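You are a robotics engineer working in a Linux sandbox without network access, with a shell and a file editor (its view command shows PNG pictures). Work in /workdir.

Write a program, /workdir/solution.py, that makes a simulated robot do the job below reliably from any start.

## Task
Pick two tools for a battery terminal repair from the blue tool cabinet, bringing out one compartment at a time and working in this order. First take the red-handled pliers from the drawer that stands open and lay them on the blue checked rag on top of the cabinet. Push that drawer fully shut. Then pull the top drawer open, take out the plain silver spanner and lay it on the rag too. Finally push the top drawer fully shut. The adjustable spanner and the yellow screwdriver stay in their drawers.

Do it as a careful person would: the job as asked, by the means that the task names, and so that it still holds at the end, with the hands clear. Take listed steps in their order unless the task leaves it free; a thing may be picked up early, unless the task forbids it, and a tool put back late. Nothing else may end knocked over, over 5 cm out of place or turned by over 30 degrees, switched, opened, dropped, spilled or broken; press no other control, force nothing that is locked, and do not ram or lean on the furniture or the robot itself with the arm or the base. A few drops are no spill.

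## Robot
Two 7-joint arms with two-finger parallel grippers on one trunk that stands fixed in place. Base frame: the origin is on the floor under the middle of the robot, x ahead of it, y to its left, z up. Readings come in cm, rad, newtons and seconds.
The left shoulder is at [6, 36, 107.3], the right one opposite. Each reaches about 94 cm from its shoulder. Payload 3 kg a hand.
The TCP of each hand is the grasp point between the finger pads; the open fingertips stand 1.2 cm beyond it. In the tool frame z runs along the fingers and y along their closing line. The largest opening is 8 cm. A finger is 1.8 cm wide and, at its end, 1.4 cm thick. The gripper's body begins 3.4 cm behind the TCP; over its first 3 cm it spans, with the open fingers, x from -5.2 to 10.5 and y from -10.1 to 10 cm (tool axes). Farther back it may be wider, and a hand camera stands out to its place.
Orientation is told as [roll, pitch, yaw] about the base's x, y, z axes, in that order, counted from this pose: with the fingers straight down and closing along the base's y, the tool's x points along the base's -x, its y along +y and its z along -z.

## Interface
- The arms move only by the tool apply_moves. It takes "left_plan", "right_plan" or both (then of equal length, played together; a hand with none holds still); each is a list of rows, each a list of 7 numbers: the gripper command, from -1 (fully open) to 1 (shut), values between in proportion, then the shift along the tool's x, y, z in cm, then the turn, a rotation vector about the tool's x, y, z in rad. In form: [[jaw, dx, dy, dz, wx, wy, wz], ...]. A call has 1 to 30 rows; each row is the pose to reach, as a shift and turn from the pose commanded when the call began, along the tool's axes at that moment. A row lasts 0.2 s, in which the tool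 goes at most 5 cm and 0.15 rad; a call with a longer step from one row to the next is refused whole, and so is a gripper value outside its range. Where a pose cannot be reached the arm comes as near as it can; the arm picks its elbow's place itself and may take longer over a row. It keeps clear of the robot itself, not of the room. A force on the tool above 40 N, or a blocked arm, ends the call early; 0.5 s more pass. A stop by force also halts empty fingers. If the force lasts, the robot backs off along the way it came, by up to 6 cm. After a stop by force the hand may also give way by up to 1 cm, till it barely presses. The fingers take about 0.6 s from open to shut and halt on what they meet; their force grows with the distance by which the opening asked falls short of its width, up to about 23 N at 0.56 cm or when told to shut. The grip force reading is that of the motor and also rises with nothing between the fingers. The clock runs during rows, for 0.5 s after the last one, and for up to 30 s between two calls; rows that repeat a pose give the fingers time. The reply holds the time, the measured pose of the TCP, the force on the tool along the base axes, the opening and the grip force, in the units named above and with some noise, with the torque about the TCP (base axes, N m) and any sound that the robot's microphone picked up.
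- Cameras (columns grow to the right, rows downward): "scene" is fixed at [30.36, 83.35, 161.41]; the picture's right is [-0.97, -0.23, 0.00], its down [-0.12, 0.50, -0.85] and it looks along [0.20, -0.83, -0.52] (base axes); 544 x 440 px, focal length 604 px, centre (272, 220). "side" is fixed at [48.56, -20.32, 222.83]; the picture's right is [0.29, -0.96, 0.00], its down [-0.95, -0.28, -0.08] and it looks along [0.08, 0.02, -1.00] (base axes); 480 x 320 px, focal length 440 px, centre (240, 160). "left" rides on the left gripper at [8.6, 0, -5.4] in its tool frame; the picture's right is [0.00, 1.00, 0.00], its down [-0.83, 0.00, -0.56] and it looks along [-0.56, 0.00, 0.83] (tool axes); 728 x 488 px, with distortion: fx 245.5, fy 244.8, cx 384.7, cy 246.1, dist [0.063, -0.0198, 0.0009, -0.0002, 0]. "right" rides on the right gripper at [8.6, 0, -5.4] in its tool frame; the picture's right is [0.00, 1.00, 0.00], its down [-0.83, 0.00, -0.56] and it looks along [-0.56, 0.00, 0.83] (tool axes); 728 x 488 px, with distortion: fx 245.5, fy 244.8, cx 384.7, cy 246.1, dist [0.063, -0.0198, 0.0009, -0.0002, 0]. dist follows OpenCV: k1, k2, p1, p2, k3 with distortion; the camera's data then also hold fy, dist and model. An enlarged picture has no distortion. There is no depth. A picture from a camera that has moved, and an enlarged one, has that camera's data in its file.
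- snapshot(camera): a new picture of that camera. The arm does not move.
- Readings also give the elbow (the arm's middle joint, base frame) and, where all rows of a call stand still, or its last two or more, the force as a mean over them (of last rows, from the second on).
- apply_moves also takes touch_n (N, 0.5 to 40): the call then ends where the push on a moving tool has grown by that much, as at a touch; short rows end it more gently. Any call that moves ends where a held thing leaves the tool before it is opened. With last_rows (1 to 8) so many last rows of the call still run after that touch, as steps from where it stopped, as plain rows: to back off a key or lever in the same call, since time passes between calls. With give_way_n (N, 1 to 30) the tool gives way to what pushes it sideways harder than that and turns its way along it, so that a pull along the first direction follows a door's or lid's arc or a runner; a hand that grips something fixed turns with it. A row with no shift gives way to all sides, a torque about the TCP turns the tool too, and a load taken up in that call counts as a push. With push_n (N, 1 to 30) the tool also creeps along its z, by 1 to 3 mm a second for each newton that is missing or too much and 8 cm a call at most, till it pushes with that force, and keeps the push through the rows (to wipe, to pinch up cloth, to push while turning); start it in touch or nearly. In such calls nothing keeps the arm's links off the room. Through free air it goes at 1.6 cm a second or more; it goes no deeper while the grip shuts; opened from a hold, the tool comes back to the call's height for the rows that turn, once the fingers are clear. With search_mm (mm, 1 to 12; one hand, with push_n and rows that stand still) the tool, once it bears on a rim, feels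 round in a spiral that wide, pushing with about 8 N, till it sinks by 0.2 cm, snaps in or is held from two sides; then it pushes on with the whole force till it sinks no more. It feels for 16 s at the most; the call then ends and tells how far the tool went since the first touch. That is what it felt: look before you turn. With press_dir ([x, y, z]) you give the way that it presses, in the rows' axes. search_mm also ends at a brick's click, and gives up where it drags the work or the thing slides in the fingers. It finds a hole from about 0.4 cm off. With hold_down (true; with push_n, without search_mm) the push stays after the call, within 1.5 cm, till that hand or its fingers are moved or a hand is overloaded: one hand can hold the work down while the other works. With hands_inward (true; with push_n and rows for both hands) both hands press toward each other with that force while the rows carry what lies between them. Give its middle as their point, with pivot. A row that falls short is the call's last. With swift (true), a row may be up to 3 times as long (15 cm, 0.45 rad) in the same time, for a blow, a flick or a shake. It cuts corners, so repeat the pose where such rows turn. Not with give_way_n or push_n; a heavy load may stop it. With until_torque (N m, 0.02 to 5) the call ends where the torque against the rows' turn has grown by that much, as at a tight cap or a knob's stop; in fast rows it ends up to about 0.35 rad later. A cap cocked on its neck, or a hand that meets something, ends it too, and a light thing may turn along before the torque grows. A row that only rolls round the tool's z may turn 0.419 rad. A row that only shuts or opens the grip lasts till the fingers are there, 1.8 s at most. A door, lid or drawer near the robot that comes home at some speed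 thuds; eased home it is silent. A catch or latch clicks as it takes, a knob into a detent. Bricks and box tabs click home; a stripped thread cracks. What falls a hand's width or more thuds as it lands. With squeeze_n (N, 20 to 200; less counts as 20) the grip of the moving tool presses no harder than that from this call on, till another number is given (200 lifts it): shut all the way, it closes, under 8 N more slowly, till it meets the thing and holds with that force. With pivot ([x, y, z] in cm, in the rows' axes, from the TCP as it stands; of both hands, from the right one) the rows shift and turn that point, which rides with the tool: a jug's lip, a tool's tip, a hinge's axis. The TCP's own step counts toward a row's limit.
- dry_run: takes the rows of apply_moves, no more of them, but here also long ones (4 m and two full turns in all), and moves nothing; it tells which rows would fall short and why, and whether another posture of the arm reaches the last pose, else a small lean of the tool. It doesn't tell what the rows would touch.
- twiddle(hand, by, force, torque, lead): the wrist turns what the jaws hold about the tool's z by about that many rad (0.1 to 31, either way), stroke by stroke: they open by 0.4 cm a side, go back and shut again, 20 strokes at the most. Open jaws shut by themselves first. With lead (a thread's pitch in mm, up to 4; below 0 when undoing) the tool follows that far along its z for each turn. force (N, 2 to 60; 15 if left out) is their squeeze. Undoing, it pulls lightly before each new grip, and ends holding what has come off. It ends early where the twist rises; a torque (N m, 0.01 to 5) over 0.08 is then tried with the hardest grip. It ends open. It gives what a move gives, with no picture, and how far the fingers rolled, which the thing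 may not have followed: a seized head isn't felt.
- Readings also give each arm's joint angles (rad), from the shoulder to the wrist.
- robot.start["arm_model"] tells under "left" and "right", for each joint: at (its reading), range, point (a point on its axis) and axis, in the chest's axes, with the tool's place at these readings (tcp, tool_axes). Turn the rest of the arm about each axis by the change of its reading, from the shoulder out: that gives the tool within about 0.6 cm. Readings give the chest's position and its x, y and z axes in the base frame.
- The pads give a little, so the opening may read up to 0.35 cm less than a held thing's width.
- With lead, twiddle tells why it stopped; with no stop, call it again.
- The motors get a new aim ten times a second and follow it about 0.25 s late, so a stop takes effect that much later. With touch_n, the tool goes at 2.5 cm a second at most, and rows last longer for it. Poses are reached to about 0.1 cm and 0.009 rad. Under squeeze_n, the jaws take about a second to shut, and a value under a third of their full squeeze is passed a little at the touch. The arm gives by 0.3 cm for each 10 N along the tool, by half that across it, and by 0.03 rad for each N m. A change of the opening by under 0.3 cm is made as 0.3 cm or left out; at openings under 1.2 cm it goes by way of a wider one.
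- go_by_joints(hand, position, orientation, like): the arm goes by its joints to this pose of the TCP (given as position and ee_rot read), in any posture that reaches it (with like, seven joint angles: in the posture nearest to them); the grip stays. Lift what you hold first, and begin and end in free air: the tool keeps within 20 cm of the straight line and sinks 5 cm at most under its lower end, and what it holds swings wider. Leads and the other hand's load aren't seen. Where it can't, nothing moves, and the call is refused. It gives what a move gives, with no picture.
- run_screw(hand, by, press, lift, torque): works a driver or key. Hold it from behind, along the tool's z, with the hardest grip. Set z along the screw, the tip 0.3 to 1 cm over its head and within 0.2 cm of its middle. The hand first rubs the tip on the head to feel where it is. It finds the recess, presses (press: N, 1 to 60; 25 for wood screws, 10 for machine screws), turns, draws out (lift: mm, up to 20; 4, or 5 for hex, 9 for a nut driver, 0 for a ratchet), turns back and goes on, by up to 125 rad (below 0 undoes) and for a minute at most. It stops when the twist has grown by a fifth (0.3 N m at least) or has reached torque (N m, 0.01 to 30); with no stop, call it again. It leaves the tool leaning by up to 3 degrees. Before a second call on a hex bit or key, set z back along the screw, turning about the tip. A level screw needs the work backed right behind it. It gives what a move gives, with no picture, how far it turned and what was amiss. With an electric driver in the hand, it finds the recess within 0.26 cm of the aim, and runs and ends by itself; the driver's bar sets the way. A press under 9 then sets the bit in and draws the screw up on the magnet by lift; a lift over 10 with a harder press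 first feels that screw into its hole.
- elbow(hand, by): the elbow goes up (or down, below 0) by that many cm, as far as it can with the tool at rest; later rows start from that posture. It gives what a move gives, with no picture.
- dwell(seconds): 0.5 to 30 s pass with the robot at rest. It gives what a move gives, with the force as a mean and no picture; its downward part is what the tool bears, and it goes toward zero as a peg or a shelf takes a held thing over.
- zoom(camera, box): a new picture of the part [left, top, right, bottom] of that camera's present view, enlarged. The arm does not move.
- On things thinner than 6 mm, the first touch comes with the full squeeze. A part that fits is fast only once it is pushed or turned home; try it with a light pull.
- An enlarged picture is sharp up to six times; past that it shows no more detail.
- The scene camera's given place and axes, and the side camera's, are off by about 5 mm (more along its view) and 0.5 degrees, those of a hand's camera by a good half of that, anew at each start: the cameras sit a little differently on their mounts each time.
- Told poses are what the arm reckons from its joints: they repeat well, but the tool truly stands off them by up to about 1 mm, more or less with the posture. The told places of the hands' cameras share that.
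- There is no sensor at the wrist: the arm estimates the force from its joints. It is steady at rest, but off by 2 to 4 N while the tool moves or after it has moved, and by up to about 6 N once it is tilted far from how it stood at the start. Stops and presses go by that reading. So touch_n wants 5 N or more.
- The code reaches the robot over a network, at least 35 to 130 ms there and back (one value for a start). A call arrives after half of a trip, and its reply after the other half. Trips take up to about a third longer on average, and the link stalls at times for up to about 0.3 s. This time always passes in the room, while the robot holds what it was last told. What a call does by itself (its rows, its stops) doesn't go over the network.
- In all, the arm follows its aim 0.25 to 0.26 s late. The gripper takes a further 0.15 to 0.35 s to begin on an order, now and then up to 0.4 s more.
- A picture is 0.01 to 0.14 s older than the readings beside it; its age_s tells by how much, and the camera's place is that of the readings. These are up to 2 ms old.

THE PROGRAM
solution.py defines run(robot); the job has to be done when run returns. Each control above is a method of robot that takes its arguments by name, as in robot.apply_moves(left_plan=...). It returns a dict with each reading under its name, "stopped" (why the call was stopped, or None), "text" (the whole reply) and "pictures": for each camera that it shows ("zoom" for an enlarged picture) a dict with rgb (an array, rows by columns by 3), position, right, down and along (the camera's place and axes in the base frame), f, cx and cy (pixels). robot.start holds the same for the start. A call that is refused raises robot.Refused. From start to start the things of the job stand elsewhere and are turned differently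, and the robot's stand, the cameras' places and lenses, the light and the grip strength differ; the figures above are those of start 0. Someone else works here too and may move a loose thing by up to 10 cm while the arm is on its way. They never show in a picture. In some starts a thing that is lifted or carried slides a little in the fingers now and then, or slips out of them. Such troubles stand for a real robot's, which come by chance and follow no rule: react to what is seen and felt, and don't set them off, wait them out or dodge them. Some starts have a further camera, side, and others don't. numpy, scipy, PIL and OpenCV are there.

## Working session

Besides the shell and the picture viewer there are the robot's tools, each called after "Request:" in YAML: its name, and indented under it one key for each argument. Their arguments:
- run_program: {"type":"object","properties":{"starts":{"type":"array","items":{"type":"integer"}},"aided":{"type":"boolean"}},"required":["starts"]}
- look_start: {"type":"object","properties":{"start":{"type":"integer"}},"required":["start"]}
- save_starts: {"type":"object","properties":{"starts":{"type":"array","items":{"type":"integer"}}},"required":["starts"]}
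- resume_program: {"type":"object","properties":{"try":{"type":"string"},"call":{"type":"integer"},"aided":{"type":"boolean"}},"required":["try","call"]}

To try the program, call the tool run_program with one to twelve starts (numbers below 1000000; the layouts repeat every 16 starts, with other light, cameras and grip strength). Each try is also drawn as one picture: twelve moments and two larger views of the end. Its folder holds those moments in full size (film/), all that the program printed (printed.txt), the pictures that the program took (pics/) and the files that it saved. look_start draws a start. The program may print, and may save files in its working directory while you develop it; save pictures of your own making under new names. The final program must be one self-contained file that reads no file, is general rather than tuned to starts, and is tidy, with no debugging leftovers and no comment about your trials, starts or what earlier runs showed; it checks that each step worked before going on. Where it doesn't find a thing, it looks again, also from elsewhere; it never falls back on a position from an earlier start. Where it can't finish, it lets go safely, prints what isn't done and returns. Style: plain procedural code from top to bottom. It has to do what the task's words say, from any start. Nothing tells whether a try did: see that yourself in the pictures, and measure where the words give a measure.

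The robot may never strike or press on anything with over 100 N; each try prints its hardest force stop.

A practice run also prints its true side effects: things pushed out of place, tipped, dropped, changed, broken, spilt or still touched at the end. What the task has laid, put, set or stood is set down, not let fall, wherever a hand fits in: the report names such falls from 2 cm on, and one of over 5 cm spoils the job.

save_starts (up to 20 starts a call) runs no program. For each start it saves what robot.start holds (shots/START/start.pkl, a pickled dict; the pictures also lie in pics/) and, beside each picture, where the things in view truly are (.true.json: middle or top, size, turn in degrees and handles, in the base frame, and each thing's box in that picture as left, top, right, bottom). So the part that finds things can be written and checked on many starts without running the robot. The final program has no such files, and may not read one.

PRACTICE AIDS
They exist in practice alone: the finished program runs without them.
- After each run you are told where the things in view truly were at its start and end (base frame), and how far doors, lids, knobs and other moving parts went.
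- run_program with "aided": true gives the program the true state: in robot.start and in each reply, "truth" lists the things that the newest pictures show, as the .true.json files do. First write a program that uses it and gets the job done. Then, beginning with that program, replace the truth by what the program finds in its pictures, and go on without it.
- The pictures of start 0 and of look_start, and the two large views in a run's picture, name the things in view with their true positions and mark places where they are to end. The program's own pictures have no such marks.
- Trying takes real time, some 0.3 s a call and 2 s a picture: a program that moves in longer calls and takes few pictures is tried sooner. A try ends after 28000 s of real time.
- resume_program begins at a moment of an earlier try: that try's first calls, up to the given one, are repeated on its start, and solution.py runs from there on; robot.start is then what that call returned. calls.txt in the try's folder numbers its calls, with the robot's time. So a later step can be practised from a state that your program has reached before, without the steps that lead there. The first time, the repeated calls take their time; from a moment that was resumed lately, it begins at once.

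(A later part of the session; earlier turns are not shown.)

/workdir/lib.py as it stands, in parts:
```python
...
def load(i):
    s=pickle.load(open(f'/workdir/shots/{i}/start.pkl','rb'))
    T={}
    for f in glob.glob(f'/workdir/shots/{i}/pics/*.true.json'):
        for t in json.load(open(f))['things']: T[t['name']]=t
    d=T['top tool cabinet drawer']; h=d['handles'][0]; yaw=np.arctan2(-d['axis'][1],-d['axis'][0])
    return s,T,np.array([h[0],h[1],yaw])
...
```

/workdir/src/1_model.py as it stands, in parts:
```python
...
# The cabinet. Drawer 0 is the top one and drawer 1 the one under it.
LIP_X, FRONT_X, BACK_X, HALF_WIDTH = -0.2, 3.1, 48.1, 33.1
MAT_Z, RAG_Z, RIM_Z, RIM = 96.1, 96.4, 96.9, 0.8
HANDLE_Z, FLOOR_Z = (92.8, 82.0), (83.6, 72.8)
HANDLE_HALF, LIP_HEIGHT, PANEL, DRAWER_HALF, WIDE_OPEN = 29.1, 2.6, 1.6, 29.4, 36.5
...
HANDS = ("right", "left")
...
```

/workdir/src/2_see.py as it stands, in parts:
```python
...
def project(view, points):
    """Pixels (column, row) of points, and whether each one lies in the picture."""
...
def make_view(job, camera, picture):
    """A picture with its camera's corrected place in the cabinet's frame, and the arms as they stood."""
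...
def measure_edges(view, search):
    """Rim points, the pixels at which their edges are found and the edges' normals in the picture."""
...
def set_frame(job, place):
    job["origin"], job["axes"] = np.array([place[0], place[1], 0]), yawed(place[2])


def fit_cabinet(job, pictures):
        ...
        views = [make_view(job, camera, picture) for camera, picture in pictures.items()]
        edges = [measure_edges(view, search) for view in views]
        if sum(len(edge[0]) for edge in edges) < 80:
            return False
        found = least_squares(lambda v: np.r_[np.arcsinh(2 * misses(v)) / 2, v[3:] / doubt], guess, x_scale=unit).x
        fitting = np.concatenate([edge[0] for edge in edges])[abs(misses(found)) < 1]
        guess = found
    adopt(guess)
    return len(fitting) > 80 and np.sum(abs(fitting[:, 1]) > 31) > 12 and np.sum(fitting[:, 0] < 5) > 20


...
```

```bash
cd /workdir && cat base.py && cat e1.py && cat t1.py && cat mont.py
```

```text
import numpy as np, cv2, pickle
from scipy.spatial.transform import Rotation
np.set_printoptions(precision=2,suppress=True,linewidth=200)
DOWN=np.diag([-1.,1,-1])
def rot(axis,a):
    return Rotation.from_rotvec(np.multiply.outer(a,np.asarray(axis,float))).as_matrix()
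def rz(a): return rot([0,0,1],a)
def lean(heading,tilt,flip=False,roll=0.):
    """fingers point towards heading, tilt from vertical; flip: camera on the leading side"""
    return rz(heading)@rot([0,1,0],-tilt)@rot([1,0,0],roll)@rz(np.pi*flip)@DOWN
def to_base(J,p): return np.asarray(p,float)@J['R'].T+J['o']
def to_cab(J,p): return (np.asarray(p,float)-J['o'])@J['R']
def fk(J,hand,Q):
    m=J['model'][hand]; Q=np.atleast_2d(Q); n=len(Q)
    R=np.tile(J['R'].T,(n,1,1)); t=np.tile(to_cab(J,J['chest']),(n,1)); pts=[];axs=[]
    for j in range(7):
        a=np.array(m['axis'][j]);a=a/np.linalg.norm(a);p=np.array(m['point'][j])
        pts.append(R@p+t);axs.append(R@a)
        R=R@rot(a,Q[:,j]-m['at'][j]); t=pts[-1]-R@p
    return R@np.array(m['tcp'])+t, R@Rotation.from_matrix(m['tool_axes']).as_matrix(), np.stack(pts,1), np.stack(axs,1)
def ik(J,hand,P,R,Q,steps=40,margin=0.12):
    lo,hi=np.array(J['model'][hand]['range']).T; lo=lo+margin;hi=hi-margin; lo[3]=0.5
    Q=np.array(Q,float)
    for _ in range(steps):
        p,r,pts,axs=fk(J,hand,Q)
        e=np.concatenate([(P-p)/30,Rotation.from_matrix(R@r.transpose(0,2,1)).as_rotvec()],1)
        A=np.concatenate([np.cross(axs,p[:,None]-pts)/30,axs],2)
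        g=(A@e[...,None])[...,0]
        A=A*~(((Q<=lo)&(g<0))|((Q>=hi)&(g>0)))[...,None]
        d=(A@np.linalg.solve(A.transpose(0,2,1)@A+0.003*np.eye(6),e[...,None]))[...,0]
        Q=np.clip(Q+d/np.maximum(1,np.abs(d).max(1,keepdims=True)/0.4),lo,hi)
    return Q,np.linalg.norm(e,axis=1)*30
def pose(J,hand):
    s=J['s']; return to_cab(J,s[hand+'_position']), J['R'].T@Rotation.from_euler('xyz',s[hand+'_ee_rot']).as_matrix()@DOWN
def show(J,hand,tag):
    s=J['s'];p,R=pose(J,hand)
    print(f"{tag}: t={s['t']} p={p} z={R[:,2]} F={np.array(s[hand+'_ft_force'])@J['R']} w={s[hand+'_width']} g={s[hand+'_grasp_force']} q={np.array(s[hand+'_joint angles'])} stop={s['stopped']}",[l for l in s['text'].split('\n') if not l.startswith(('left','right','t:','chest'))])
def glide(J,hand,way,jaw,step=3.,turn=.12,hold=0,**kw):
    p,R=pose(J,hand);P=[]
    for p1,R1 in way:
        p1=np.array(p1,float);R1=R if R1 is None else R1
        w=Rotation.from_matrix(R1@R.T).as_rotvec();n=max(1,int(np.ceil(max(np.linalg.norm(p1-p)/step,np.linalg.norm(w)/turn))))
        P+=[(p+(p1-p)*k/n,Rotation.from_rotvec(w*k/n).as_matrix()@R) for k in range(1,n+1)];p,R=p1,R1
    P+=[P[-1]]*hold
    while P:
        p,R=pose(J,hand)
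        rows=[[jaw,*(R.T@(a-p)),*Rotation.from_matrix(R.T@b).as_rotvec()] for a,b in P[:30]];P=P[30:]
        J['s']=J['robot'].apply_moves(**{hand+'_plan':[[float(x) for x in r] for r in rows]},**kw)
        show(J,hand,'glide')
        if J['s']['stopped']: return False
    return True
def swing(J,hand,p,R,like=None):
    kw={} if like is None else dict(like=[float(x) for x in like])
    J['s']=J['robot'].go_by_joints(hand=hand,position=[float(x) for x in to_base(J,p)],orientation=[float(x) for x in Rotation.from_matrix(J['R']@R@DOWN).as_euler('xyz')],**kw)
    show(J,hand,'swing')
def setup(robot):
    s=robot.start;T={t['name']:t for t in (s['truth']['things'] if isinstance(s['truth'],dict) else s['truth'])}
    d=T['top tool cabinet drawer'];h=np.array(d['handles'][0])-np.array(d['axis'])*d['now']
    return dict(robot=robot,s=s,T=T,model=s['arm_model'],chest=np.array(s['chest position']),o=np.array([h[0],h[1],0]),R=rz(np.arctan2(-d['axis'][1],-d['axis'][0])))

PITCH=10.8
def hand_balls(width):
    b=[(x,y,-4.6,1.2) for x in(-.9,.9) for y in np.linspace(-8.9,8.9,9)]
    b+=[(0,y,-7.8,2.8) for y in np.linspace(-7.5,7.5,5)]+[(0,y,-12.5,3.5) for y in(-6.8,6.8)]
    b+=[(-4.1,y,z,1.4) for y in(-1,1) for z in(-5.9,-6.8)]+[(9.3,0,-6.5,2.),(6,0,-8,1.2)]
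    b+=[(0,0,z,4.8) for z in(-14,-17.5,-21,-24.5)]
    b+=[(0,s*(width/2+1.3),-2,1.1) for s in(-1,1)]+[(0,s*(width/2+.7),.3,.9) for s in(-1,1)]
    return np.array(b,float)
def arm_balls(J,hand,Q,width=8.):
    p,R,pts,axs=fk(J,hand,Q);hb=hand_balls(width)
    sh,el,wr=pts[:,1],pts[:,3],pts[:,5]
    up=pts[:,2]; fore=wr-38.4*axs[:,4]*np.sign(np.einsum('ni,ni->n',axs[:,4],wr-el))[:,None]
    c=[sh+.5*(up-sh),sh+.8*(up-sh),el+6*axs[:,3],el-6*axs[:,3],fore+.15*(wr-fore),fore+.4*(wr-fore)]
    c+=[fore+f*(wr-fore)+s*6.5*axs[:,5] for f in(.7,1) for s in(-1,1)]
    r=[7,7,6.5,6.5,6.5,6.5,5,5,5.5,5.5]
    return np.concatenate([np.stack(c,1),p[:,None]+hb[:,:3]@R.transpose(0,2,1)],1),np.r_[r,hb[:,3]]
def room(top,second):
    b=[(3.1,48.1,-33.1,33.1,82.3,96.3),(3.1,3.9,-33.1,33.1,90,96.9),(3.1,48.1,29.4,33.1,0,96.9),(3.1,48.1,-33.1,-29.4,0,96.9),(-.2,48.1,-33,33,0,71.4),
       (-150,60,-60,-45,0,250),(50.5,60,-60,150,0,250),(-45,50,43,150,0,80),(-5,50,48,150,0,105)]
    for o,z in((top,92.8),(second,92.8-PITCH)):
        b+=[(-.2-o,3.1-o,-29.2,29.2,z-2.6,z),(3.1-o,4.7-o,-31.3,31.3,z-10.6,z+.1),(3.1-o,5,29.4,31,z-10.6,z-2.1),(3.1-o,5,-31,-29.4,z-10.6,z-2.1),(3.1-o,40,-30,30,z-10.6,z-9.2)]
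    return np.array(b)
STAND=np.array([(-23,18,-53,53,0,74),(-18,-10,-4,4,0,200),(-9,14,28,44,74,114),(-9,14,-44,-28,74,114)],float)
def box_gap(c,r,boxes):
    d=np.maximum(boxes[:,0::2]-c[...,None,:],c[...,None,:]-boxes[:,1::2])
    return (np.linalg.norm(np.maximum(d,0),axis=-1)+np.minimum(d.max(-1),0)).min(-1)-r
def gaps(J,hand,Q,boxes,width=8.,tips=True):
    c,r=arm_balls(J,hand,Q,width)
    g=box_gap(c,r,boxes)
    if not tips: g=g[:,:-4]
    arm=np.minimum(g[:,:10].min(1),box_gap(to_base(J,c[:,4:]),r[4:],STAND).min(1))
    arm=np.minimum(arm,(np.linalg.norm(c[:,10:,None]-c[:,None,:2],axis=-1)-r[10:,None]-7).min((1,2)))
    return g[:,10:].min(1),arm
def slack(J,hand,Q):
    lo,hi=np.array(J['model'][hand]['range']).T
    return np.minimum(Q-lo,hi-Q).min(-1)
def seeds(J,hand,n,rng):
    Q=rng.uniform([-1.5,-1.2,-1.5,1.2,-2.2,.5,-3.3],[1.5,1.2,1.5,2.7,2.2,2.8,1.8],(n,7));return Q

def solve(J,hand,p,R,q):
    Q,e=ik(J,hand,np.array([p],float),R[None],[q],80);print('ik',Q[0],e);return Q[0]
def run(robot):
    J=setup(robot)
    r=np.radians
    q=np.array([0,-.6,0,2.2,0,1.55,0.]);p,R,_,_=fk(J,'left',q);swing(J,'left',p[0],R[0],q)
    h='right'
    R=lean(0,r(5));p=[-35,12,100];q=solve(J,h,p,R,J['s']['right_joint angles']);swing(J,h,p,R,q)
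    glide(J,h,[([-35,12,80.5],R)],1)
    S=robot.snapshot(camera='scene')
    glide(J,h,[([-25,12,80.5],lean(0,r(15)))],1,step=1.5)
    glide(J,h,[([-10,12,80.5],lean(0,r(38)))],1,step=1.5)
    glide(J,h,[([-4,12,80.5],lean(0,r(38)))],1,step=1.)
    for k in range(8):
        p,_=pose(J,h)
        if not glide(J,h,[([p[0]+.6,12,80.5],lean(0,r(38)))],1,step=.3,hold=3,touch_n=30):break
        print([ (t['name'],t.get('now')) for t in J['s'].get('truth',[]) if 'now' in t])
        if abs(J['s']['right_ft_force'][0])>28:break
    glide(J,h,[([-10,12,81],None),([-14,10,100],None)],-1)
    R=lean(r(-10),r(90))@rz(-np.pi/2);p=np.array([-8,17,91.5]);q=solve(J,h,p,R,[0.83,0.66,0.05,1.93,-1.88,1.42,1.03]);swing(J,h,p,R,q)
    glide(J,h,[([1.4,17,91.5],R)],-.5,step=1.5,hold=2)
    glide(J,h,[([1.4,17,91.5],R)],1,hold=6)
    S=robot.snapshot(camera='scene');S=robot.snapshot(camera='right')
    for x in [.8,0,-1,-3,-8,-20,-34]:
        glide(J,h,[([x,17,91.5],R)],1,step=1. if x<-2 else .3,hold=2)
        print([ (t['name'],t.get('now')) for t in J['s'].get('truth',[]) if 'now' in t])
    glide(J,h,[([-34,17,91.5],R)],-.5,hold=5)
    glide(J,h,[([-40,17,91.5],R),([-40,17,105],R)],-.5)
    R=lean(0,r(-20));p=np.array([-18,12,112]);q=solve(J,h,p,R,robot.start['right_joint angles']);swing(J,h,p,R,q)
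    glide(J,h,[(p,R)],-1,hold=3)
    S=robot.snapshot(camera='right');print(S['truth'],S.keys());S=robot.snapshot(camera='scene')
    S=robot.zoom(camera='right',box=[200,80,560,320])
    print(S['pictures']['zoom']['rgb'].shape,{k:v for k,v in S['pictures']['zoom'].items() if k!='rgb'})
from base import *
from lib import load
def mk(i):
    s,T,c=load(i);return dict(s=s,T=T,model=s['arm_model'],chest=np.array(s['chest position']),o=np.array([c[0],c[1],0]),R=rz(c[2]))
if __name__=='__main__':
  for i in [0,2,3,14]:
   for hand in ['left','right']:
    J=mk(i);rng=np.random.default_rng(0)
    C=[(y,h,t,sg) for y in [-20,-10,0,10,20] for h in [-20,0,20] for t in[90,75] for sg in[1,-1] for k in range(12)]
    C=np.array(C,float)
    R=np.array([lean(np.radians(h),np.radians(t))@rz(sg*np.pi/2) for y,h,t,sg in C])
    Q=seeds(J,hand,len(C),rng);sc=np.full(len(C),9.);gp=np.full(len(C),99.);path=[]
    for k,x in enumerate(np.r_[-6,1.5,np.arange(-4.5,-36,-6)]):
        P=np.c_[np.full(len(C),x),C[:,0],np.full(len(C),91.5)]
        Q,e=ik(J,hand,P,R,Q,50 if k==0 else 8);path.append(Q)
        sc=np.minimum(sc,np.where(e<.1,slack(J,hand,Q),-1));gp=np.minimum(gp,gaps(J,hand,Q,room(max(0,1.5-x) if k else 0,0))[1])
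    tot=np.minimum(sc,.6)+np.minimum(gp,6)/10-.002*np.abs(C[:,0])-.03*np.abs(path[1][:,[0,2,4]]).sum(1)
    print(i,hand)
    for k in np.argsort(-tot)[:3]: print('   ',C[k],'%.2f %.1f'%(sc[k],gp[k]),path[1][k],path[-1][k],fk(J,hand,path[1][k])[2][0,3],fk(J,hand,path[-1][k])[2][0,3])
import sys, numpy as np
from PIL import Image, ImageDraw
def mont(files,out,cols=3,w=None,labels=None):
    ims=[Image.open(f).convert('RGB') if isinstance(f,str) else Image.fromarray(f) for f in files]
    if w: ims=[i.resize((w,int(i.height*w/i.width)),Image.LANCZOS) for i in ims]
    W=max(i.width for i in ims);H=max(i.height for i in ims)
    rows=(len(ims)+cols-1)//cols
    M=Image.new('RGB',(W*cols,H*rows))
    for k,i in enumerate(ims):
        M.paste(i,(k%cols*W,k//cols*H))
        lab=labels[k] if labels else (files[k][-40:] if isinstance(files[k],str) else str(k))
        ImageDraw.Draw(M).text((k%cols*W+3,k//cols*H+3),lab,fill=(255,255,0))
    M.save(out)
if __name__=='__main__':
    mont(sys.argv[4:],sys.argv[1],int(sys.argv[2]),int(sys.argv[3]) or None)
```

View /workdir/start0/pics/000_scene.png

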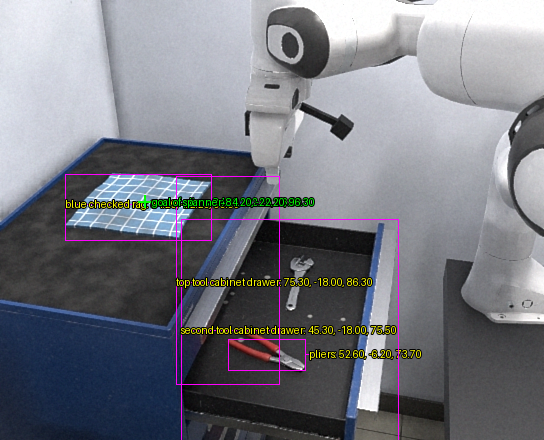

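```bash
cd /workdir && cat fitgeo.py && ls runs/003_start0 runs/003_start0/pics && python3 tsee.py 20 21 22 23 30 46 62 78 94
```

```text
from lib import *
from scipy.optimize import least_squares
from scipy.ndimage import map_coordinates, gaussian_filter
G=dict(fx=3.5,yl=33.5,yr=-33.5,bx=49,zt=97,hx=0,hl=29,hr=-29,hz=92.8,lz=90.7,hz2=82.0,pz=82.3,pin=5.0,pl=31.3,pr=-31.3,rim=1.0,wz=80.3,wy=29.3,fx2=3.5)
names=list(G)
def edges(g):
    g=type('G',(),g); o=-30
    E={}
    E['rimback']=((g.bx,g.yr+2,g.zt),(g.bx,g.yl-2,g.zt))
    E['rimR']=((g.fx+2,g.yr,g.zt),(g.bx-2,g.yr,g.zt))
    E['rimL']=((g.fx+2,g.yl,g.zt),(g.bx-2,g.yl,g.zt))
    E['rimFin']=((g.fx+g.rim,g.yr+3,g.zt),(g.fx+g.rim,g.yl-3,g.zt))
    E['h1back']=((g.fx,g.hr+1,g.hz),(g.fx,g.hl-1,g.hz))
    E['h1lip']=((g.hx,g.hr+1,g.lz),(g.hx,g.hl-1,g.lz))
    E['h1top']=((g.hx,g.hr+1,g.hz),(g.hx,g.hl-1,g.hz))
    E['h2front']=((g.hx+o,g.hr+1,g.hz2),(g.hx+o,g.hl-1,g.hz2))
    E['h2back']=((g.fx2+o,g.hr+1,g.hz2),(g.fx2+o,g.hl-1,g.hz2))
    E['h2L']=((g.hx+o+.6,g.hl,g.hz2),(g.fx+o-.6,g.hl,g.hz2))
    E['h2R']=((g.hx+o+.6,g.hr,g.hz2),(g.fx+o-.6,g.hr,g.hz2))
    E['h1L']=((g.hx+.6,g.hl,g.hz),(g.fx-.6,g.hl,g.hz))
    E['h1R']=((g.hx+.6,g.hr,g.hz),(g.fx-.6,g.hr,g.hz))
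    E['p2in']=((g.pin+o,g.pr+3,g.pz),(g.pin+o,g.pl-3,g.pz))
    E['wallR']=((g.pin+o+2,-g.wy,g.wz),(-6,-g.wy,g.wz))
    return E
def vis(n,cp):
    if n=='h1back': return cp[0]<0
    if n=='h1lip': return cp[0]<-3
    if n=='h1top': return cp[0]>1
    if n=='h2front': return cp[0]>-29
    if n=='h2back': return cp[0]<-10
    if n=='rimFin': return cp[0]<3
    if n=='rimL': return cp[1]<32
    if n=='rimR': return cp[1]>-32
    if n=='p2in': return True
    if n=='wallR': return cp[1]>-20
    return True
ims=[]
for i in range(20):
    s,T,c=load(i)
    for cam in ['left','right','scene','side']:
        p=s['pictures'][cam]; ims.append(dict(p=p,c=c,name=(i,cam),img=np.sqrt(gaussian_filter(p['rgb'].astype(float),(.6,.6,0))),e=np.zeros(6),sp=.3 if cam in('left','right') else .5,sr=.3 if cam in('left','right') else .5))
def cam(im,e):
    p=dict(im['p']);R=Ro.from_rotvec(np.radians(e[3:])).as_matrix()
    p['position']=p['position']+e[:3]
    for k in('right','down','along'):p[k]=R@p[k]
    return p
def pts(g,keys):
    E=edges(g);A=np.array([E[k][0] for k,t in keys]);B=np.array([E[k][1] for k,t in keys]);t=np.array([t for k,t in keys])[:,None]
    return A+(B-A)*t,(B-A)/np.linalg.norm(B-A,axis=1)[:,None]
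for it,rng in enumerate([4,3,2.5,2,2]):
    for im in ims:
        cp=tocab(im['c'],im['p']['position']);p=cam(im,im['e'])
        keys=[(n,t) for n in edges(G) if vis(n,cp) for t in np.linspace(0,1,3 if n[-1] in 'LR' and n[0]=='h' else 12)]
        P,D=pts(G,keys);u=project(p,tobase(im['c'],P));d=project(p,tobase(im['c'],P+.1*D))-u;d/=np.linalg.norm(d,axis=1)[:,None];nr=d[:,::-1]*[1,-1]
        o=np.arange(-rng,rng+.01,.1)
        def samp(off):
            q=u[:,None]+nr[:,None]*(o+off)[None,:,None]-.5
            return np.stack([map_coordinates(im['img'][...,k],[q[...,1],q[...,0]],order=1) for k in range(3)],-1)
        gr=np.linalg.norm(samp(.7)-samp(-.7),axis=-1);j=gr.argmax(1);h,w=im['img'].shape[:2]
        ok=(gr.max(1)>1.5)&(j>0)&(j<len(o)-1)&(u[:,0]>8)&(u[:,0]<w-8)&(u[:,1]>8)&(u[:,1]<h-8)
        im['obs']=([k for k,a in zip(keys,ok) if a],(u+nr*o[j][:,None])[ok],nr[ok])
    def res(x):
        g=dict(zip(names,x));out=[]
        for k,im in enumerate(ims):
            e=x[len(names)+6*k:][:6];keys,q,nr=im['obs']
            r=((project(cam(im,e),tobase(im['c'],pts(g,keys)[0]))-q)*nr).sum(1)
            out+=[np.sign(r)*np.sqrt(np.log1p((r/.5)**2)),e[:3]/im['sp'],e[3:]/im['sr']]
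        return np.concatenate(out)
    x0=np.r_[[G[n] for n in names],np.concatenate([im['e'] for im in ims])]
    from scipy.sparse import lil_matrix
    n=sum(len(im['obs'][0])+6 for im in ims);S=lil_matrix((n,len(x0)));a=0
    for k,im in enumerate(ims):
        m=len(im['obs'][0])+6;S[a:a+m,:len(names)]=1;S[a:a+m,len(names)+6*k:len(names)+6*k+6]=1;a+=m
    x=least_squares(res,x0,jac_sparsity=S,max_nfev=12).x
    G=dict(zip(names,x))
    for k,im in enumerate(ims): im['e']=x[len(names)+6*k:][:6]
    print({k:round(float(v),2) for k,v in G.items()})
for cn in ['left','right','scene','side']:
    e=np.array([im['e'] for im in ims if im['name'][1]==cn]);print(cn,e.mean(0),e.std(0))
pickle.dump({im['name']:im['e'] for im in ims},open('tmp/camerr.pkl','wb'))
runs/003_start0:
calls.txt
film
film.png
pics
printed.txt
solution.py

runs/003_start0/pics:
000_left.json
000_left.png
000_right.json
000_right.png
000_scene.json
000_scene.png
000_side.json
000_side.png
005_scene.json
005_scene.png
023_scene.json
023_scene.png
024_right.json
024_right.png
039_right.json
039_right.png
040_scene.json
040_scene.png
041_zoom.json
041_zoom.png
20 True [-0.49  0.25 -0.01] open 0.45 29.65 rag [24.3  -4.3   0.05] 0.91 [-0.55  0.64  0.99  0.88] [-0.3  -0.11 -0.01  0.93] [ -7.9  -14.1    4.76] 0.83 2.5s
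21 True [-0.35  0.63 -0.16] open 0.36 29.31 rag [24.3  -4.3   0.05] 0.91 [-0.04  0.92 -0.16  0.77] [-0.29 -0.08  0.84  0.87] [ -7.81 -14.6    4.76] 0.81 2.6s
22 True [-0.42  0.38 -0.12] open 0.37 29.59 rag [24.3  -4.3   0.05] 0.91 [-0.24  0.71  1.88  0.87] [-0.49 -0.29 -0.12  0.93] [ -8.09 -14.1    4.75] 0.82 2.3s
23 True [-0.32  0.32  0.14] open 0.37 29.49 rag [24.3  -4.3   0.05] 0.90 [-0.53  0.89  0.14  0.66] [-0.53  0.14  0.14  0.79] [ -7.99 -13.85   4.76] 0.82 2.6s
30 True [-0.25  1.34  0.14] open 0.33 29.72 rag None 0.47 [-0.11  0.39  0.14  0.75] [-0.11  0.64  0.14  0.86] [ -8.22 -14.1    4.76] 0.82 2.3s
46 True [0.24 0.84 0.01] open 0.25 29.83 rag [24.8 -4.3  0. ] 0.83 [-0.22  0.93  0.01  0.74] [ 0.53  0.18 -0.99  0.89] [ -8.33 -14.1    4.8 ] 0.71 2.4s
62 True [0.01 1.17 0.09] open 0.31 29.68 rag [24.3  -4.8   0.05] 0.90 [-0.06 -0.02  0.09  0.74] [-0.06  0.48  0.09  0.91] [ -8.18 -14.35   4.76] 0.82 2.4s
78 True [ 0.03  1.29 -0.09] open 0.30 29.65 rag [24.3  -4.3   0.05] 0.77 [-0.06  0.09 -0.09  0.75] [ 0.19  0.84 -0.09  0.89] [ -8.15 -14.1    4.76] 0.79 2.4s
94 True [-0.23  1.49  0.02] open 0.32 29.65 rag [24.8  -4.8   0.05] 0.85 [-0.26  0.58  0.02  0.78] [-0.26  0.83  0.02  0.9 ] [ -8.15 -14.35   4.76] 0.82 2.5s
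[-0.2   0.86  0.  ] [0.23 0.45 0.1 ] [0.49 1.49 0.16]
```

```bash
cd /workdir && cat > tb.py <<'EOF'
import sys,time
from lib import load,tocab,rz
exec(open('src/1_model.py').read()+open('src/2_see.py').read())
np.set_printoptions(precision=2,suppress=True,linewidth=200)
from collections import defaultdict
R=defaultdict(list)
for i in list(range(36))+[46,62,78,94]:
    s,T,c=load(i)
    job=dict(now=s,model=s['arm_model'],chest=np.array(s['chest position']),opened=[0,0],mount={})
    set_frame(job,c)
    for cam,p in s['pictures'].items():
        v=make_view(job,cam,p)
        pts,px,nr=measure_edges(v,5 if cam in HANDS else 8)
        if not len(pts): continue
        res=np.sum((px-project(v,pts)[0])*nr,1)
        for P,r in zip(pts,res):
            if abs(P[1])>31: key=('L' if P[1]>0 else 'R', 'out' if abs(P[1])>33 else 'in', P[2])
            else: key=('F' if P[0]<10 else 'B','out' if P[0]<3.2 or P[0]>48 else 'in',P[2])
            R[(cam,)+key].append(r)
for k in sorted(R): print(k,len(R[k]),'median %.2f  mad %.2f'%(np.median(R[k]),np.median(abs(R[k]-np.median(R[k])))))
EOF
python3 tb.py
```

```text
('left', 'B', 'in', np.float64(96.1)) 514 median 0.70  mad 1.30
('left', 'B', 'out', np.float64(96.9)) 455 median -1.60  mad 1.20
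('left', 'F', 'in', np.float64(96.9)) 857 median 0.20  mad 1.40
('left', 'F', 'out', np.float64(92.8)) 807 median 0.80  mad 1.20
('left', 'L', 'in', np.float64(96.1)) 360 median 3.60  mad 0.80
('left', 'L', 'out', np.float64(96.9)) 279 median -3.80  mad 0.80
('left', 'R', 'in', np.float64(96.1)) 425 median 0.80  mad 1.60
('left', 'R', 'out', np.float64(96.9)) 390 median -2.00  mad 1.40
('right', 'B', 'in', np.float64(96.1)) 503 median 0.60  mad 1.20
('right', 'B', 'out', np.float64(96.9)) 472 median -1.80  mad 1.20
('right', 'F', 'in', np.float64(96.9)) 790 median 0.00  mad 1.00
('right', 'F', 'out', np.float64(92.8)) 771 median 1.20  mad 1.20
('right', 'L', 'in', np.float64(96.1)) 340 median 1.40  mad 1.20
('right', 'L', 'out', np.float64(96.9)) 297 median -2.60  mad 1.20
('right', 'R', 'in', np.float64(96.1)) 429 median 3.00  mad 1.00
('right', 'R', 'out', np.float64(96.9)) 386 median -3.10  mad 1.30
('scene', 'B', 'in', np.float64(96.1)) 584 median 3.30  mad 2.10
('scene', 'B', 'out', np.float64(96.9)) 557 median -4.00  mad 2.00
('scene', 'F', 'in', np.float64(96.1)) 120 median 0.60  mad 0.80
('scene', 'F', 'in', np.float64(96.9)) 626 median -1.60  mad 1.40
('scene', 'F', 'out', np.float64(92.8)) 602 median 3.60  mad 2.40
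('scene', 'F', 'out', np.float64(96.9)) 117 median -0.20  mad 1.20
('scene', 'L', 'in', np.float64(96.1)) 25 median -2.80  mad 0.60
('scene', 'L', 'in', np.float64(96.9)) 349 median 2.00  mad 1.40
('scene', 'L', 'out', np.float64(96.9)) 25 median 2.00  mad 0.60
('scene', 'R', 'in', np.float64(96.1)) 439 median 1.80  mad 1.80
('scene', 'R', 'out', np.float64(96.9)) 421 median -2.40  mad 1.80
('side', 'B', 'in', np.float64(96.1)) 850 median 2.40  mad 1.00
('side', 'B', 'out', np.float64(96.9)) 842 median -3.20  mad 1.00
('side', 'F', 'in', np.float64(96.9)) 834 median -0.60  mad 0.80
('side', 'F', 'out', np.float64(92.8)) 846 median 1.20  mad 0.80
('side', 'L', 'in', np.float64(96.1)) 464 median 2.00  mad 1.00
('side', 'L', 'out', np.float64(96.9)) 456 median -2.60  mad 1.00
('side', 'R', 'in', np.float64(96.1)) 495 median 2.80  mad 1.00
('side', 'R', 'out', np.float64(96.9)) 477 median -3.40  mad 0.80
```

```bash
cd /workdir && python3 mont.py tmp/m.png 2 0 shots/0/pics/*right.png shots/0/pics/*left.png shots/14/pics/*right.png shots/14/pics/*left.png; ls shots/0/pics
```

```text
000_left.json
000_left.png
000_left.true.json
000_right.json
000_right.png
000_right.true.json
000_scene.json
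000_scene.png
000_scene.true.json
000_side.json
000_side.png
000_side.true.json
```

```bash
cd /workdir && cat > tb2.py <<'EOF'
import sys,time
from lib import load,tocab,rz
exec(open('src/1_model.py').read()+open('src/2_see.py').read())
np.set_printoptions(precision=2,suppress=True,linewidth=200)
from scipy.sparse import lil_matrix
G=dict(fo=3.1,fi=3.9,bo=49,bi=48,lo=34,li=33,ro=34,ri=33,zt=96.9,zm=96.1,zh=92.8)
names=list(G)
def model(g,at,keys=None):
    sides=[((-1,0),-g['fo'],-g['fi']),((1,0),g['bo'],g['bi']),((0,-1),g['ro'],g['ri']),((0,1),g['lo'],g['li'])]
    P=[];S=[]
    for k,((nx,ny),fo,fi) in enumerate(sides):
        out=np.array([nx,ny,0.]);line=np.outer(np.linspace(-28,28,24),(0,1,0)) if nx else np.outer(np.linspace(7,44,16),(1,0,0))
        ref=[-3.5,48.5,33.5,33.5][k]
        b=[(fi,g['zm'] if at@out<ref else g['zt'],1)]
        if at@out<ref: b.append((fo,g['zt'],-1))
        elif nx<0: b.append((fo,g['zh'],-1))
        for o,z,sd in b: P.append(line+o*out+(0,0,z));S.append(np.tile(sd*out,(len(line),1)))
    return np.concatenate(P),np.concatenate(S)
V=[]
for i in list(range(24))+[30,46,62,78,94]:
    s,T,c=load(i)
    job=dict(now=s,model=s['arm_model'],chest=np.array(s['chest position']),opened=[0,0],mount={})
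    set_frame(job,c)
    for cam,p in s['pictures'].items():
        v=make_view(job,cam,p);v['e']=np.zeros(6);v['d']=np.repeat((0.3,0.005) if cam in HANDS else (0.5,0.009),3);v['i']=i;V.append(v)
def moved(v,e): return dict(v,at=v['at']+v['axes']@e[:3],axes=v['axes']@Rotation.from_rotvec(e[3:]).as_matrix())
for search in (7,4,3,2.5):
    for v in V:
        P,S=model(G,v['at']);rim_edges=lambda at:(P,S)
        pts,px,nr=measure_edges(moved(v,v['e']),search)
        v['idx']=np.array([np.abs(P-q).sum(1).argmin() for q in pts],int);v['px']=px;v['nr']=nr
    def res(x):
        g=dict(zip(names,x));o=[]
        for k,v in enumerate(V):
            e=x[len(names)+6*k:][:6]*v['d'];P=model(g,v['at'])[0][v['idx']]
            r=np.sum((project(moved(v,e),P)[0]-v['px'])*v['nr'],1);o+=[np.arcsinh(2*r)/2*.5,e/v['d']]
        return np.concatenate(o)
    x0=np.r_[[G[n] for n in names],np.concatenate([v['e']/v['d'] for v in V])]
    S=lil_matrix((sum(len(v['idx'])+6 for v in V),len(x0)));a=0
    for k,v in enumerate(V):
        m=len(v['idx'])+6;S[a:a+m,:len(names)]=1;S[a:a+m,len(names)+6*k:len(names)+6*k+6]=1;a+=m
    r=least_squares(res,x0,jac_sparsity=S,max_nfev=10);x=r.x
    G=dict(zip(names,x))
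    for k,v in enumerate(V): v['e']=x[len(names)+6*k:][:6]*v['d']
    print({k:round(float(v),2) for k,v in G.items()},np.sqrt(np.mean(r.fun**2)))
for cn in ['left','right','scene','side']:
    e=np.array([v['e']/v['d'] for v in V if v['camera']==cn]);print(cn,e.mean(0),e.std(0))
EOF
time python3 tb2.py
```

```text
{'fo': 3.27, 'fi': 3.95, 'bo': 49.02, 'bi': 48.12, 'lo': 33.99, 'li': 33.15, 'ro': 33.95, 'ri': 33.12, 'zt': 96.91, 'zm': 95.9, 'zh': 92.88} 0.21082223095848462
{'fo': 3.26, 'fi': 3.97, 'bo': 49.03, 'bi': 48.14, 'lo': 34.0, 'li': 33.17, 'ro': 33.96, 'ri': 33.13, 'zt': 96.9, 'zm': 95.89, 'zh': 92.86} 0.1947160537243108
{'fo': 3.24, 'fi': 3.97, 'bo': 49.04, 'bi': 48.15, 'lo': 34.0, 'li': 33.17, 'ro': 33.96, 'ri': 33.14, 'zt': 96.89, 'zm': 95.88, 'zh': 92.88} 0.18868729369327245
{'fo': 3.23, 'fi': 3.97, 'bo': 49.05, 'bi': 48.16, 'lo': 34.0, 'li': 33.17, 'ro': 33.96, 'ri': 33.13, 'zt': 96.89, 'zm': 95.88, 'zh': 92.89} 0.18610003564335723
left [ 0.06  0.2   0.05  0.07 -0.01 -0.12] [0.38 0.53 0.55 0.73 0.5  0.43]
right [-0.14 -0.02 -0.04  0.04  0.    0.21] [0.46 0.45 0.83 0.6  0.44 0.41]
scene [ 0.05  0.07  0.06 -0.15  0.12  0.05] [0.42 0.46 0.44 0.4  0.48 0.35]
side [-0.07  0.05  0.06 -0.07 -0.15  0.05] [0.28 0.24 0.53 0.29 0.25 0.24]
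real	0m16.828s
user	0m21.617s
sys	0m0.408s
```

View /workdir/tmp/m.png

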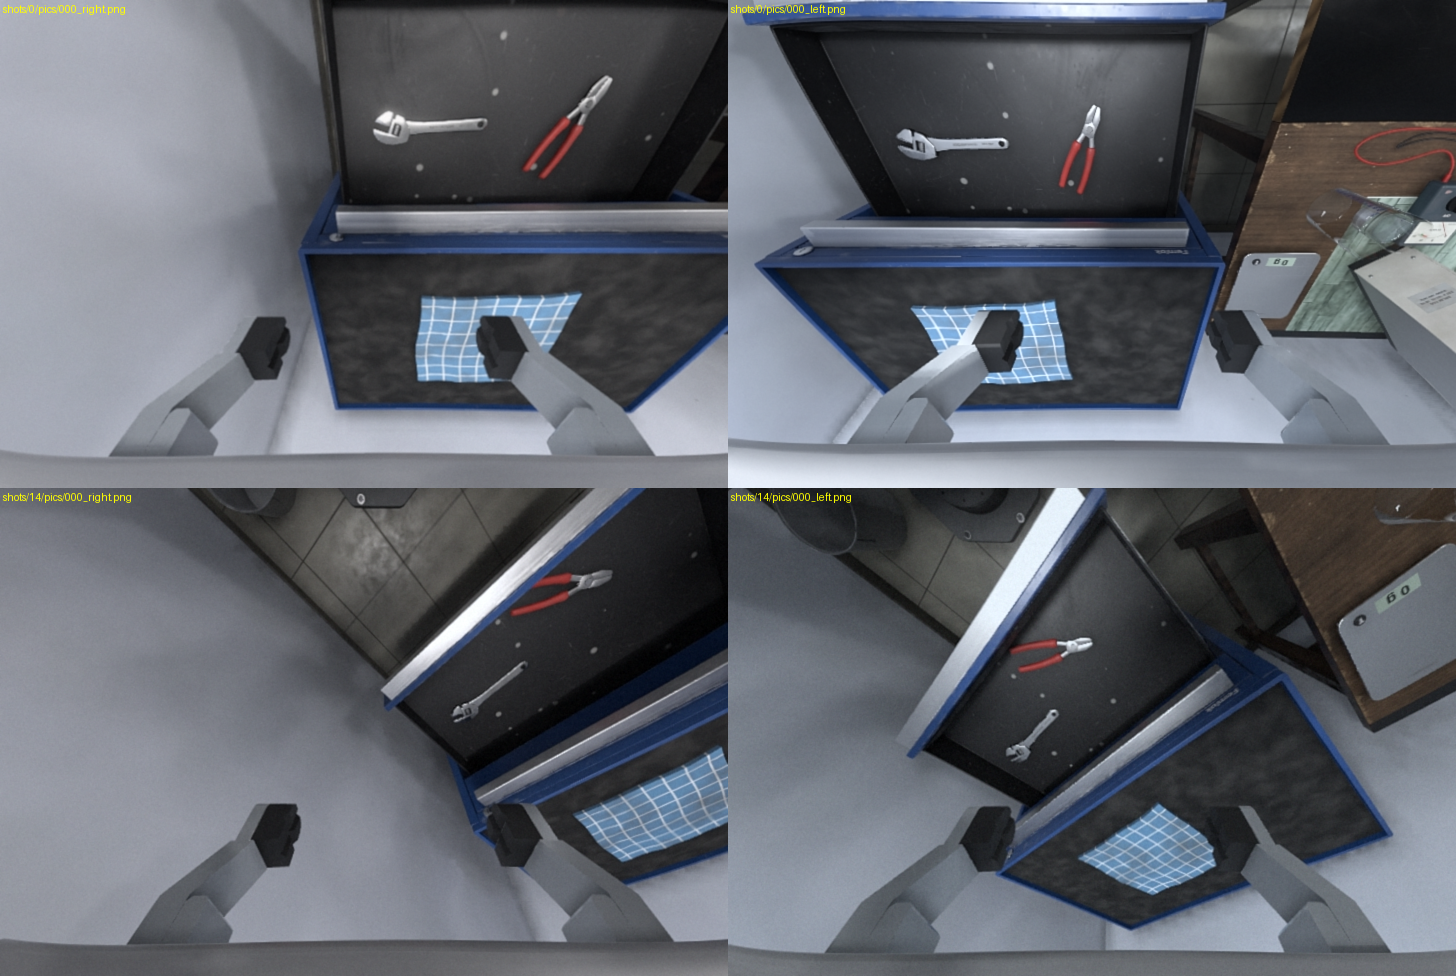

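```bash
cd /workdir && sed -i 's/LIP_X, FRONT_X, BACK_X, HALF_WIDTH = -0.2, 3.1, 48.1, 33.1/LIP_X, FRONT_X, BACK_X, HALF_WIDTH = -0.2, 3.2, 49.0, 34.0/; s/MAT_Z, RAG_Z, RIM_Z, RIM = 96.1, 96.4, 96.9, 0.8/MAT_Z, RAG_Z, RIM_Z, RIM = 95.9, 96.3, 96.9, 0.82/; s/HANDLE_Z, FLOOR_Z = (92.8, 82.0)/HANDLE_Z, FLOOR_Z = (92.85, 82.05)/' src/1_model.py && sed -i 's/(abs(fitting\[:, 1\]) > 31)/(abs(fitting[:, 1]) > 31)/' src/2_see.py && python3 tsee.py {0..35} 46 62 78 94; python3 -c "
from lib import *
s,T,c=load(0)
for k,v in T.items(): print(v)"
```

```text
0 True [-0.13  0.18  0.05] open 0.36 30.04 rag [24.92 -4.3   0.05] 0.87 [-0.11 -0.05 -1.95  0.81] [-0.11  0.2   0.05  0.92] [ -8.19 -14.1    4.76] 0.84 2.5s
1 True [-0.14  0.22  0.19] open 0.31 29.95 rag [24.92 -4.3   0.05] 0.90 [-0.16  0.32  0.19  0.86] [-0.16  0.32  1.19  0.84] [ -8.1  -14.1    4.76] 0.83 2.6s
2 True [0.24 0.08 0.15] open 0.34 29.89 rag [24.92 -4.3   0.05] 0.89 [ 0.1  -0.04 -1.85  0.67] [ 0.35 -0.04  0.15  0.9 ] [ -8.29 -13.85   4.76] 0.84 2.4s
3 True [0.16 0.03 0.2 ] open 0.40 29.90 rag [24.92 -4.3   0.05] 0.93 [-0.06  0.18  1.2   0.78] [-0.06 -0.07 -0.8   0.92] [ -8.3  -14.1    4.76] 0.84 2.6s
4 True [-0.24 -0.05  0.12] open 0.37 30.08 rag [24.92 -4.3   0.05] 0.91 [-0.39  0.06  1.12  0.85] [-0.14 -0.19 -0.88  0.73] [ -8.23 -14.1    4.75] 0.86 2.5s
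5 True [0.11 0.16 0.  ] open 0.32 29.93 rag [24.92 -4.3   0.05] 0.91 [0.13 0.2  1.   0.65] [-0.12  0.2   1.    0.79] [ -8.33 -14.1    4.76] 0.85 2.8s
6 True [-0.01 -0.12 -0.09] open 0.26 29.97 rag [24.92 -4.3   0.05] 0.90 [-0.11 -0.04  0.91  0.87] [-0.36 -0.29 -0.09  0.89] [ -8.12 -14.1    4.78] 0.84 2.7s
7 True [-0.17  0.01 -0.14] open 0.39 30.03 rag [24.92 -4.3   0.05] 0.89 [-0.52  0.32 -0.14  0.63] [-0.27  0.07 -1.14  0.73] [ -8.18 -14.1    4.76] 0.85 2.6s
8 True [0.07 0.11 0.01] open 0.37 29.89 rag [24.92 -4.3   0.05] 0.91 [0.03 0.26 1.01 0.81] [ 0.03  0.26 -0.99  0.6 ] [ -8.04 -14.1    4.76] 0.81 2.4s
9 True [-0.26  0.02 -0.16] open 0.34 29.99 rag [24.92 -4.3   0.05] 0.90 [-0.24  0.12 -1.16  0.87] [-0.24 -0.13 -1.16  0.86] [ -8.39 -13.85   4.76] 0.84 2.8s
10 True [ 0.39 -0.05  0.03] open 0.30 29.92 rag [24.92 -4.3   0.05] 0.88 [ 0.31 -0.08 -1.97  0.81] [ 0.31 -0.08 -0.97  0.82] [ -8.32 -14.1    4.76] 0.82 2.6s
11 True [-0.06  0.08  0.01] open 0.37 29.87 rag [24.92 -4.3   0.05] 0.85 [-0.12  0.01 -1.99  0.74] [-0.12  0.01  0.01  0.88] [ -8.02 -14.1    4.76] 0.84 2.7s
12 True [-0.31 -0.27  0.07] open 0.37 29.86 rag [24.92 -4.3   0.05] 0.89 [-0.28 -0.08  1.07  0.84] [-0.53 -0.33 -0.93  0.86] [ -8.26 -14.1    4.76] 0.83 2.5s
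13 True [-0.19 -0.01  0.09] open 0.34 30.02 rag [24.92 -4.3   0.05] 0.81 [-0.97 -0.29  1.09  0.68] [-0.47 -0.04 -0.91  0.63] [ -8.17 -14.1    4.76] 0.84 2.8s
14 True [-0.01  0.16  0.22] open 0.33 29.86 rag [24.92 -4.3   0.05] 0.90 [ 0.33  0.19 -0.78  0.76] [-0.17  0.19  0.22  0.93] [ -8.26 -13.85   4.76] 0.84 2.5s
15 True [-0.05 -0.    0.12] open 0.36 29.87 rag [24.92 -4.3   0.05] 0.67 [-0.27  0.32  1.12  0.69] [-0.02  0.07  0.12  0.78] [ -8.02 -14.1    4.76] 0.83 2.5s
16 True [ 0.04 -0.04  0.15] open 0.33 29.94 rag [24.92 -4.3   0.05] 0.83 [-0.1   0.22 -0.85  0.68] [-0.1  -0.03  0.15  0.84] [ -8.34 -14.1    4.76] 0.85 2.3s
17 True [ 0.03 -0.07  0.01] open 0.29 29.92 rag [24.92 -4.3   0.05] 0.90 [0.09 0.04 0.01 0.87] [0.09 0.04 1.01 0.83] [ -8.32 -14.1    4.76] 0.85 2.5s
18 True [-0.14 -0.05 -0.1 ] open 0.35 29.76 rag [24.92 -4.3   0.05] 0.89 [-0.05 -0.1  -1.1   0.8 ] [  6.45 -37.6  138.9    0.2 ] [ -8.16 -14.1    4.75] 0.81 2.4s
19 True [-0.11  0.04 -0.07] open 0.35 29.80 rag [24.92 -4.3   0.05] 0.82 [-0.2   0.2  -0.07  0.69] [-0.45  0.2  -1.07  0.91] [ -8.2  -14.1    4.76] 0.85 2.5s
20 True [-0.17 -0.17 -0.04] open 0.42 29.94 rag [24.92 -4.3   0.05] 0.92 [-0.42 -0.02  0.96  0.88] [-0.17 -0.27 -0.04  0.92] [ -8.09 -13.85   4.76] 0.85 2.3s
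21 True [ 0.06 -0.06  0.06] open 0.34 29.82 rag [24.92 -4.3   0.05] 0.91 [-0.07 -0.02  1.06  0.76] [-0.07 -0.02  0.06  0.86] [ -8.22 -13.85   4.76] 0.84 2.6s
22 True [-0.08  0.07 -0.03] open 0.37 29.89 rag [24.92 -4.3   0.05] 0.91 [-0.13  0.38  1.97  0.86] [-0.13  0.13 -0.03  0.93] [ -8.04 -14.1    4.76] 0.83 2.3s
23 True [0.08 0.12 0.23] open 0.37 29.97 rag [24.92 -4.3   0.05] 0.92 [-0.28  0.44  0.23  0.65] [-0.28  0.44  0.23  0.79] [ -8.12 -14.1    4.76] 0.83 2.5s
24 True [-0.08  0.24  0.07] open 0.36 29.86 rag [24.92 -4.3   0.05] 0.91 [-0.35  0.38  2.07  0.78] [-0.35  0.38  0.07  0.92] [ -8.26 -14.35   4.75] 0.82 2.4s
25 True [ 0.1  -0.13  0.16] open 0.38 30.07 rag [24.92 -4.3   0.05] 0.91 [-0.04 -0.13 -0.84  0.89] [ 0.21 -0.38  0.16  0.9 ] [ -8.22 -14.1    4.75] 0.85 2.6s
26 True [0.09 0.26 0.05] open 0.27 29.95 rag [24.92 -4.3   0.  ] 0.89 [ 0.24  0.22 -1.95  0.84] [-0.01 -0.03  0.05  0.91] [ -8.35 -14.35   4.75] 0.83 2.3s
27 True [-0.19  0.23  0.14] open 0.40 29.89 rag [24.92 -4.3   0.05] 0.90 [-0.3   0.15 -1.86  0.73] [-0.3   0.15  0.14  0.92] [ -8.29 -14.35   4.75] 0.84 2.8s
28 True [0.2  0.06 0.14] open 0.45 29.77 rag [24.92 -4.3   0.05] 0.89 [0.06 0.25 1.14 0.85] [-0.19 -0.   -0.86  0.86] [ -8.17 -14.1    4.76] 0.84 2.4s
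29 True [-0.03  0.07  0.02] open 0.37 29.93 rag [24.92 -4.3   0.05] 0.87 [-0.69 -0.22  1.02  0.69] [-0.19  0.03 -0.98  0.72] [ -8.08 -14.1    4.76] 0.83 2.6s
30 True [0.02 0.28 0.05] open 0.29 29.96 rag None 0.46 [0.03 0.61 0.05 0.74] [0.03 0.36 0.05 0.85] [ -8.36 -13.6    4.76] 0.83 2.4s
31 True [ 0.16 -0.15  0.02] open 0.37 29.86 rag [24.92 -4.3   0.05] 0.92 [-0.02  0.17  1.02  0.7 ] [-0.02 -0.08  0.02  0.81] [ -8.26 -14.1    4.75] 0.84 2.5s
32 True [-0.41 -0.01 -0.07] open 0.34 30.20 rag [24.92 -4.3   0.05] 0.86 [-0.28  0.02 -1.07  0.81] [-0.28  0.02 -0.07  0.89] [ -8.1  -14.1    4.76] 0.84 2.4s
33 True [-0.16  0.01  0.11] open 0.32 30.02 rag [24.92 -4.3   0.05] 0.92 [-0.22  0.12  0.11  0.9 ] [-0.47  0.12  1.11  0.65] [ -8.67 -13.6    4.78] 0.76 2.6s
34 True [-0.08  0.07 -0.19] open 0.37 29.69 rag [24.92 -4.3   0.05] 0.91 [-0.15  0.04 -1.19  0.82] [-0.15  0.04  0.81  0.91] [ -8.09 -14.1    4.76] 0.85 2.3s
35 True [-0.1   0.06  0.07] open 0.29 30.00 rag [24.92 -4.3   0.05] 0.73 [-0.41  0.21  1.07  0.73] [-0.16 -0.04 -0.93  0.92] [ -8.15 -14.1    4.76] 0.83 2.6s
46 True [0.41 0.01 0.09] open 0.26 30.00 rag [25.42 -4.8   0.  ] 0.83 [0.13 0.82 0.09 0.73] [0.38 0.07 0.09 0.88] [ -8.4  -13.6    4.78] 0.78 2.4s
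62 True [0.16 0.03 0.18] open 0.30 29.93 rag [24.92 -4.3   0.05] 0.90 [0.19 0.32 0.18 0.76] [-0.06 -0.18  0.18  0.91] [ -8.33 -13.85   4.76] 0.86 2.4s
78 True [ 0.19 -0.07 -0.05] open 0.29 29.90 rag [24.92 -4.3   0.05] 0.77 [ 0.21  0.22 -0.05  0.76] [-0.04 -0.28 -0.05  0.89] [ -8.3  -13.85   4.76] 0.84 2.4s
94 True [-0.06  0.21  0.09] open 0.30 29.94 rag [24.92 -4.3   0.05] 0.86 [-0.04  0.78  0.09  0.77] [-0.29  0.03  0.09  0.9 ] [ -8.09 -13.85   4.78] 0.83 2.4s
[-0.02  0.04  0.05] [0.18 0.12 0.1 ] [0.41 0.28 0.23]
{'name': 'pliers', 'centre': [52.6, -6.2, 73.7], 'size': [17.3, 4.0, 1.6], 'yaw': 158.0, 'tilt': 1, 'foot_top_z': [72.7, 74.6], 'handles': [[56.1, -8.4, 73.6]], 'box': [348, 105, 369, 194]}
{'name': 'blue checked rag', 'centre': [84.2, -22.2, 96.3], 'corners': [[96.5, -33.4, 96.3], [95.3, -9.5, 96.3], [71.1, -10.5, 96.3], [72.3, -34.4, 96.3]], 'top_z': 96.5, 'own_corners': [[71.1, -10.5, 96.3], [72.3, -34.4, 96.3], [96.5, -33.4, 96.3], [95.3, -9.5, 96.3]], 'lies_open': 1.0, 'box': [181, 299, 346, 386]}
{'name': 'second tool cabinet drawer', 'centre': [45.3, -18.0, 75.5], 'handles': [[29.3, -18.0, 80.4]], 'moves': 'slides', 'axis': [-1.0, 0.0, 0.0], 'now': 30.0, 'shut_open': [0.0, 37.5], 'box': [-3, -38, 499, 218]}
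{'name': 'top tool cabinet drawer', 'centre': [75.3, -18.0, 86.3], 'handles': [[59.3, -18.0, 91.2]], 'moves': 'slides', 'axis': [-1.0, 0.0, 0.0], 'now': 0.0, 'shut_open': [0.0, 37.5], 'box': [70, 217, 473, 249]}
```

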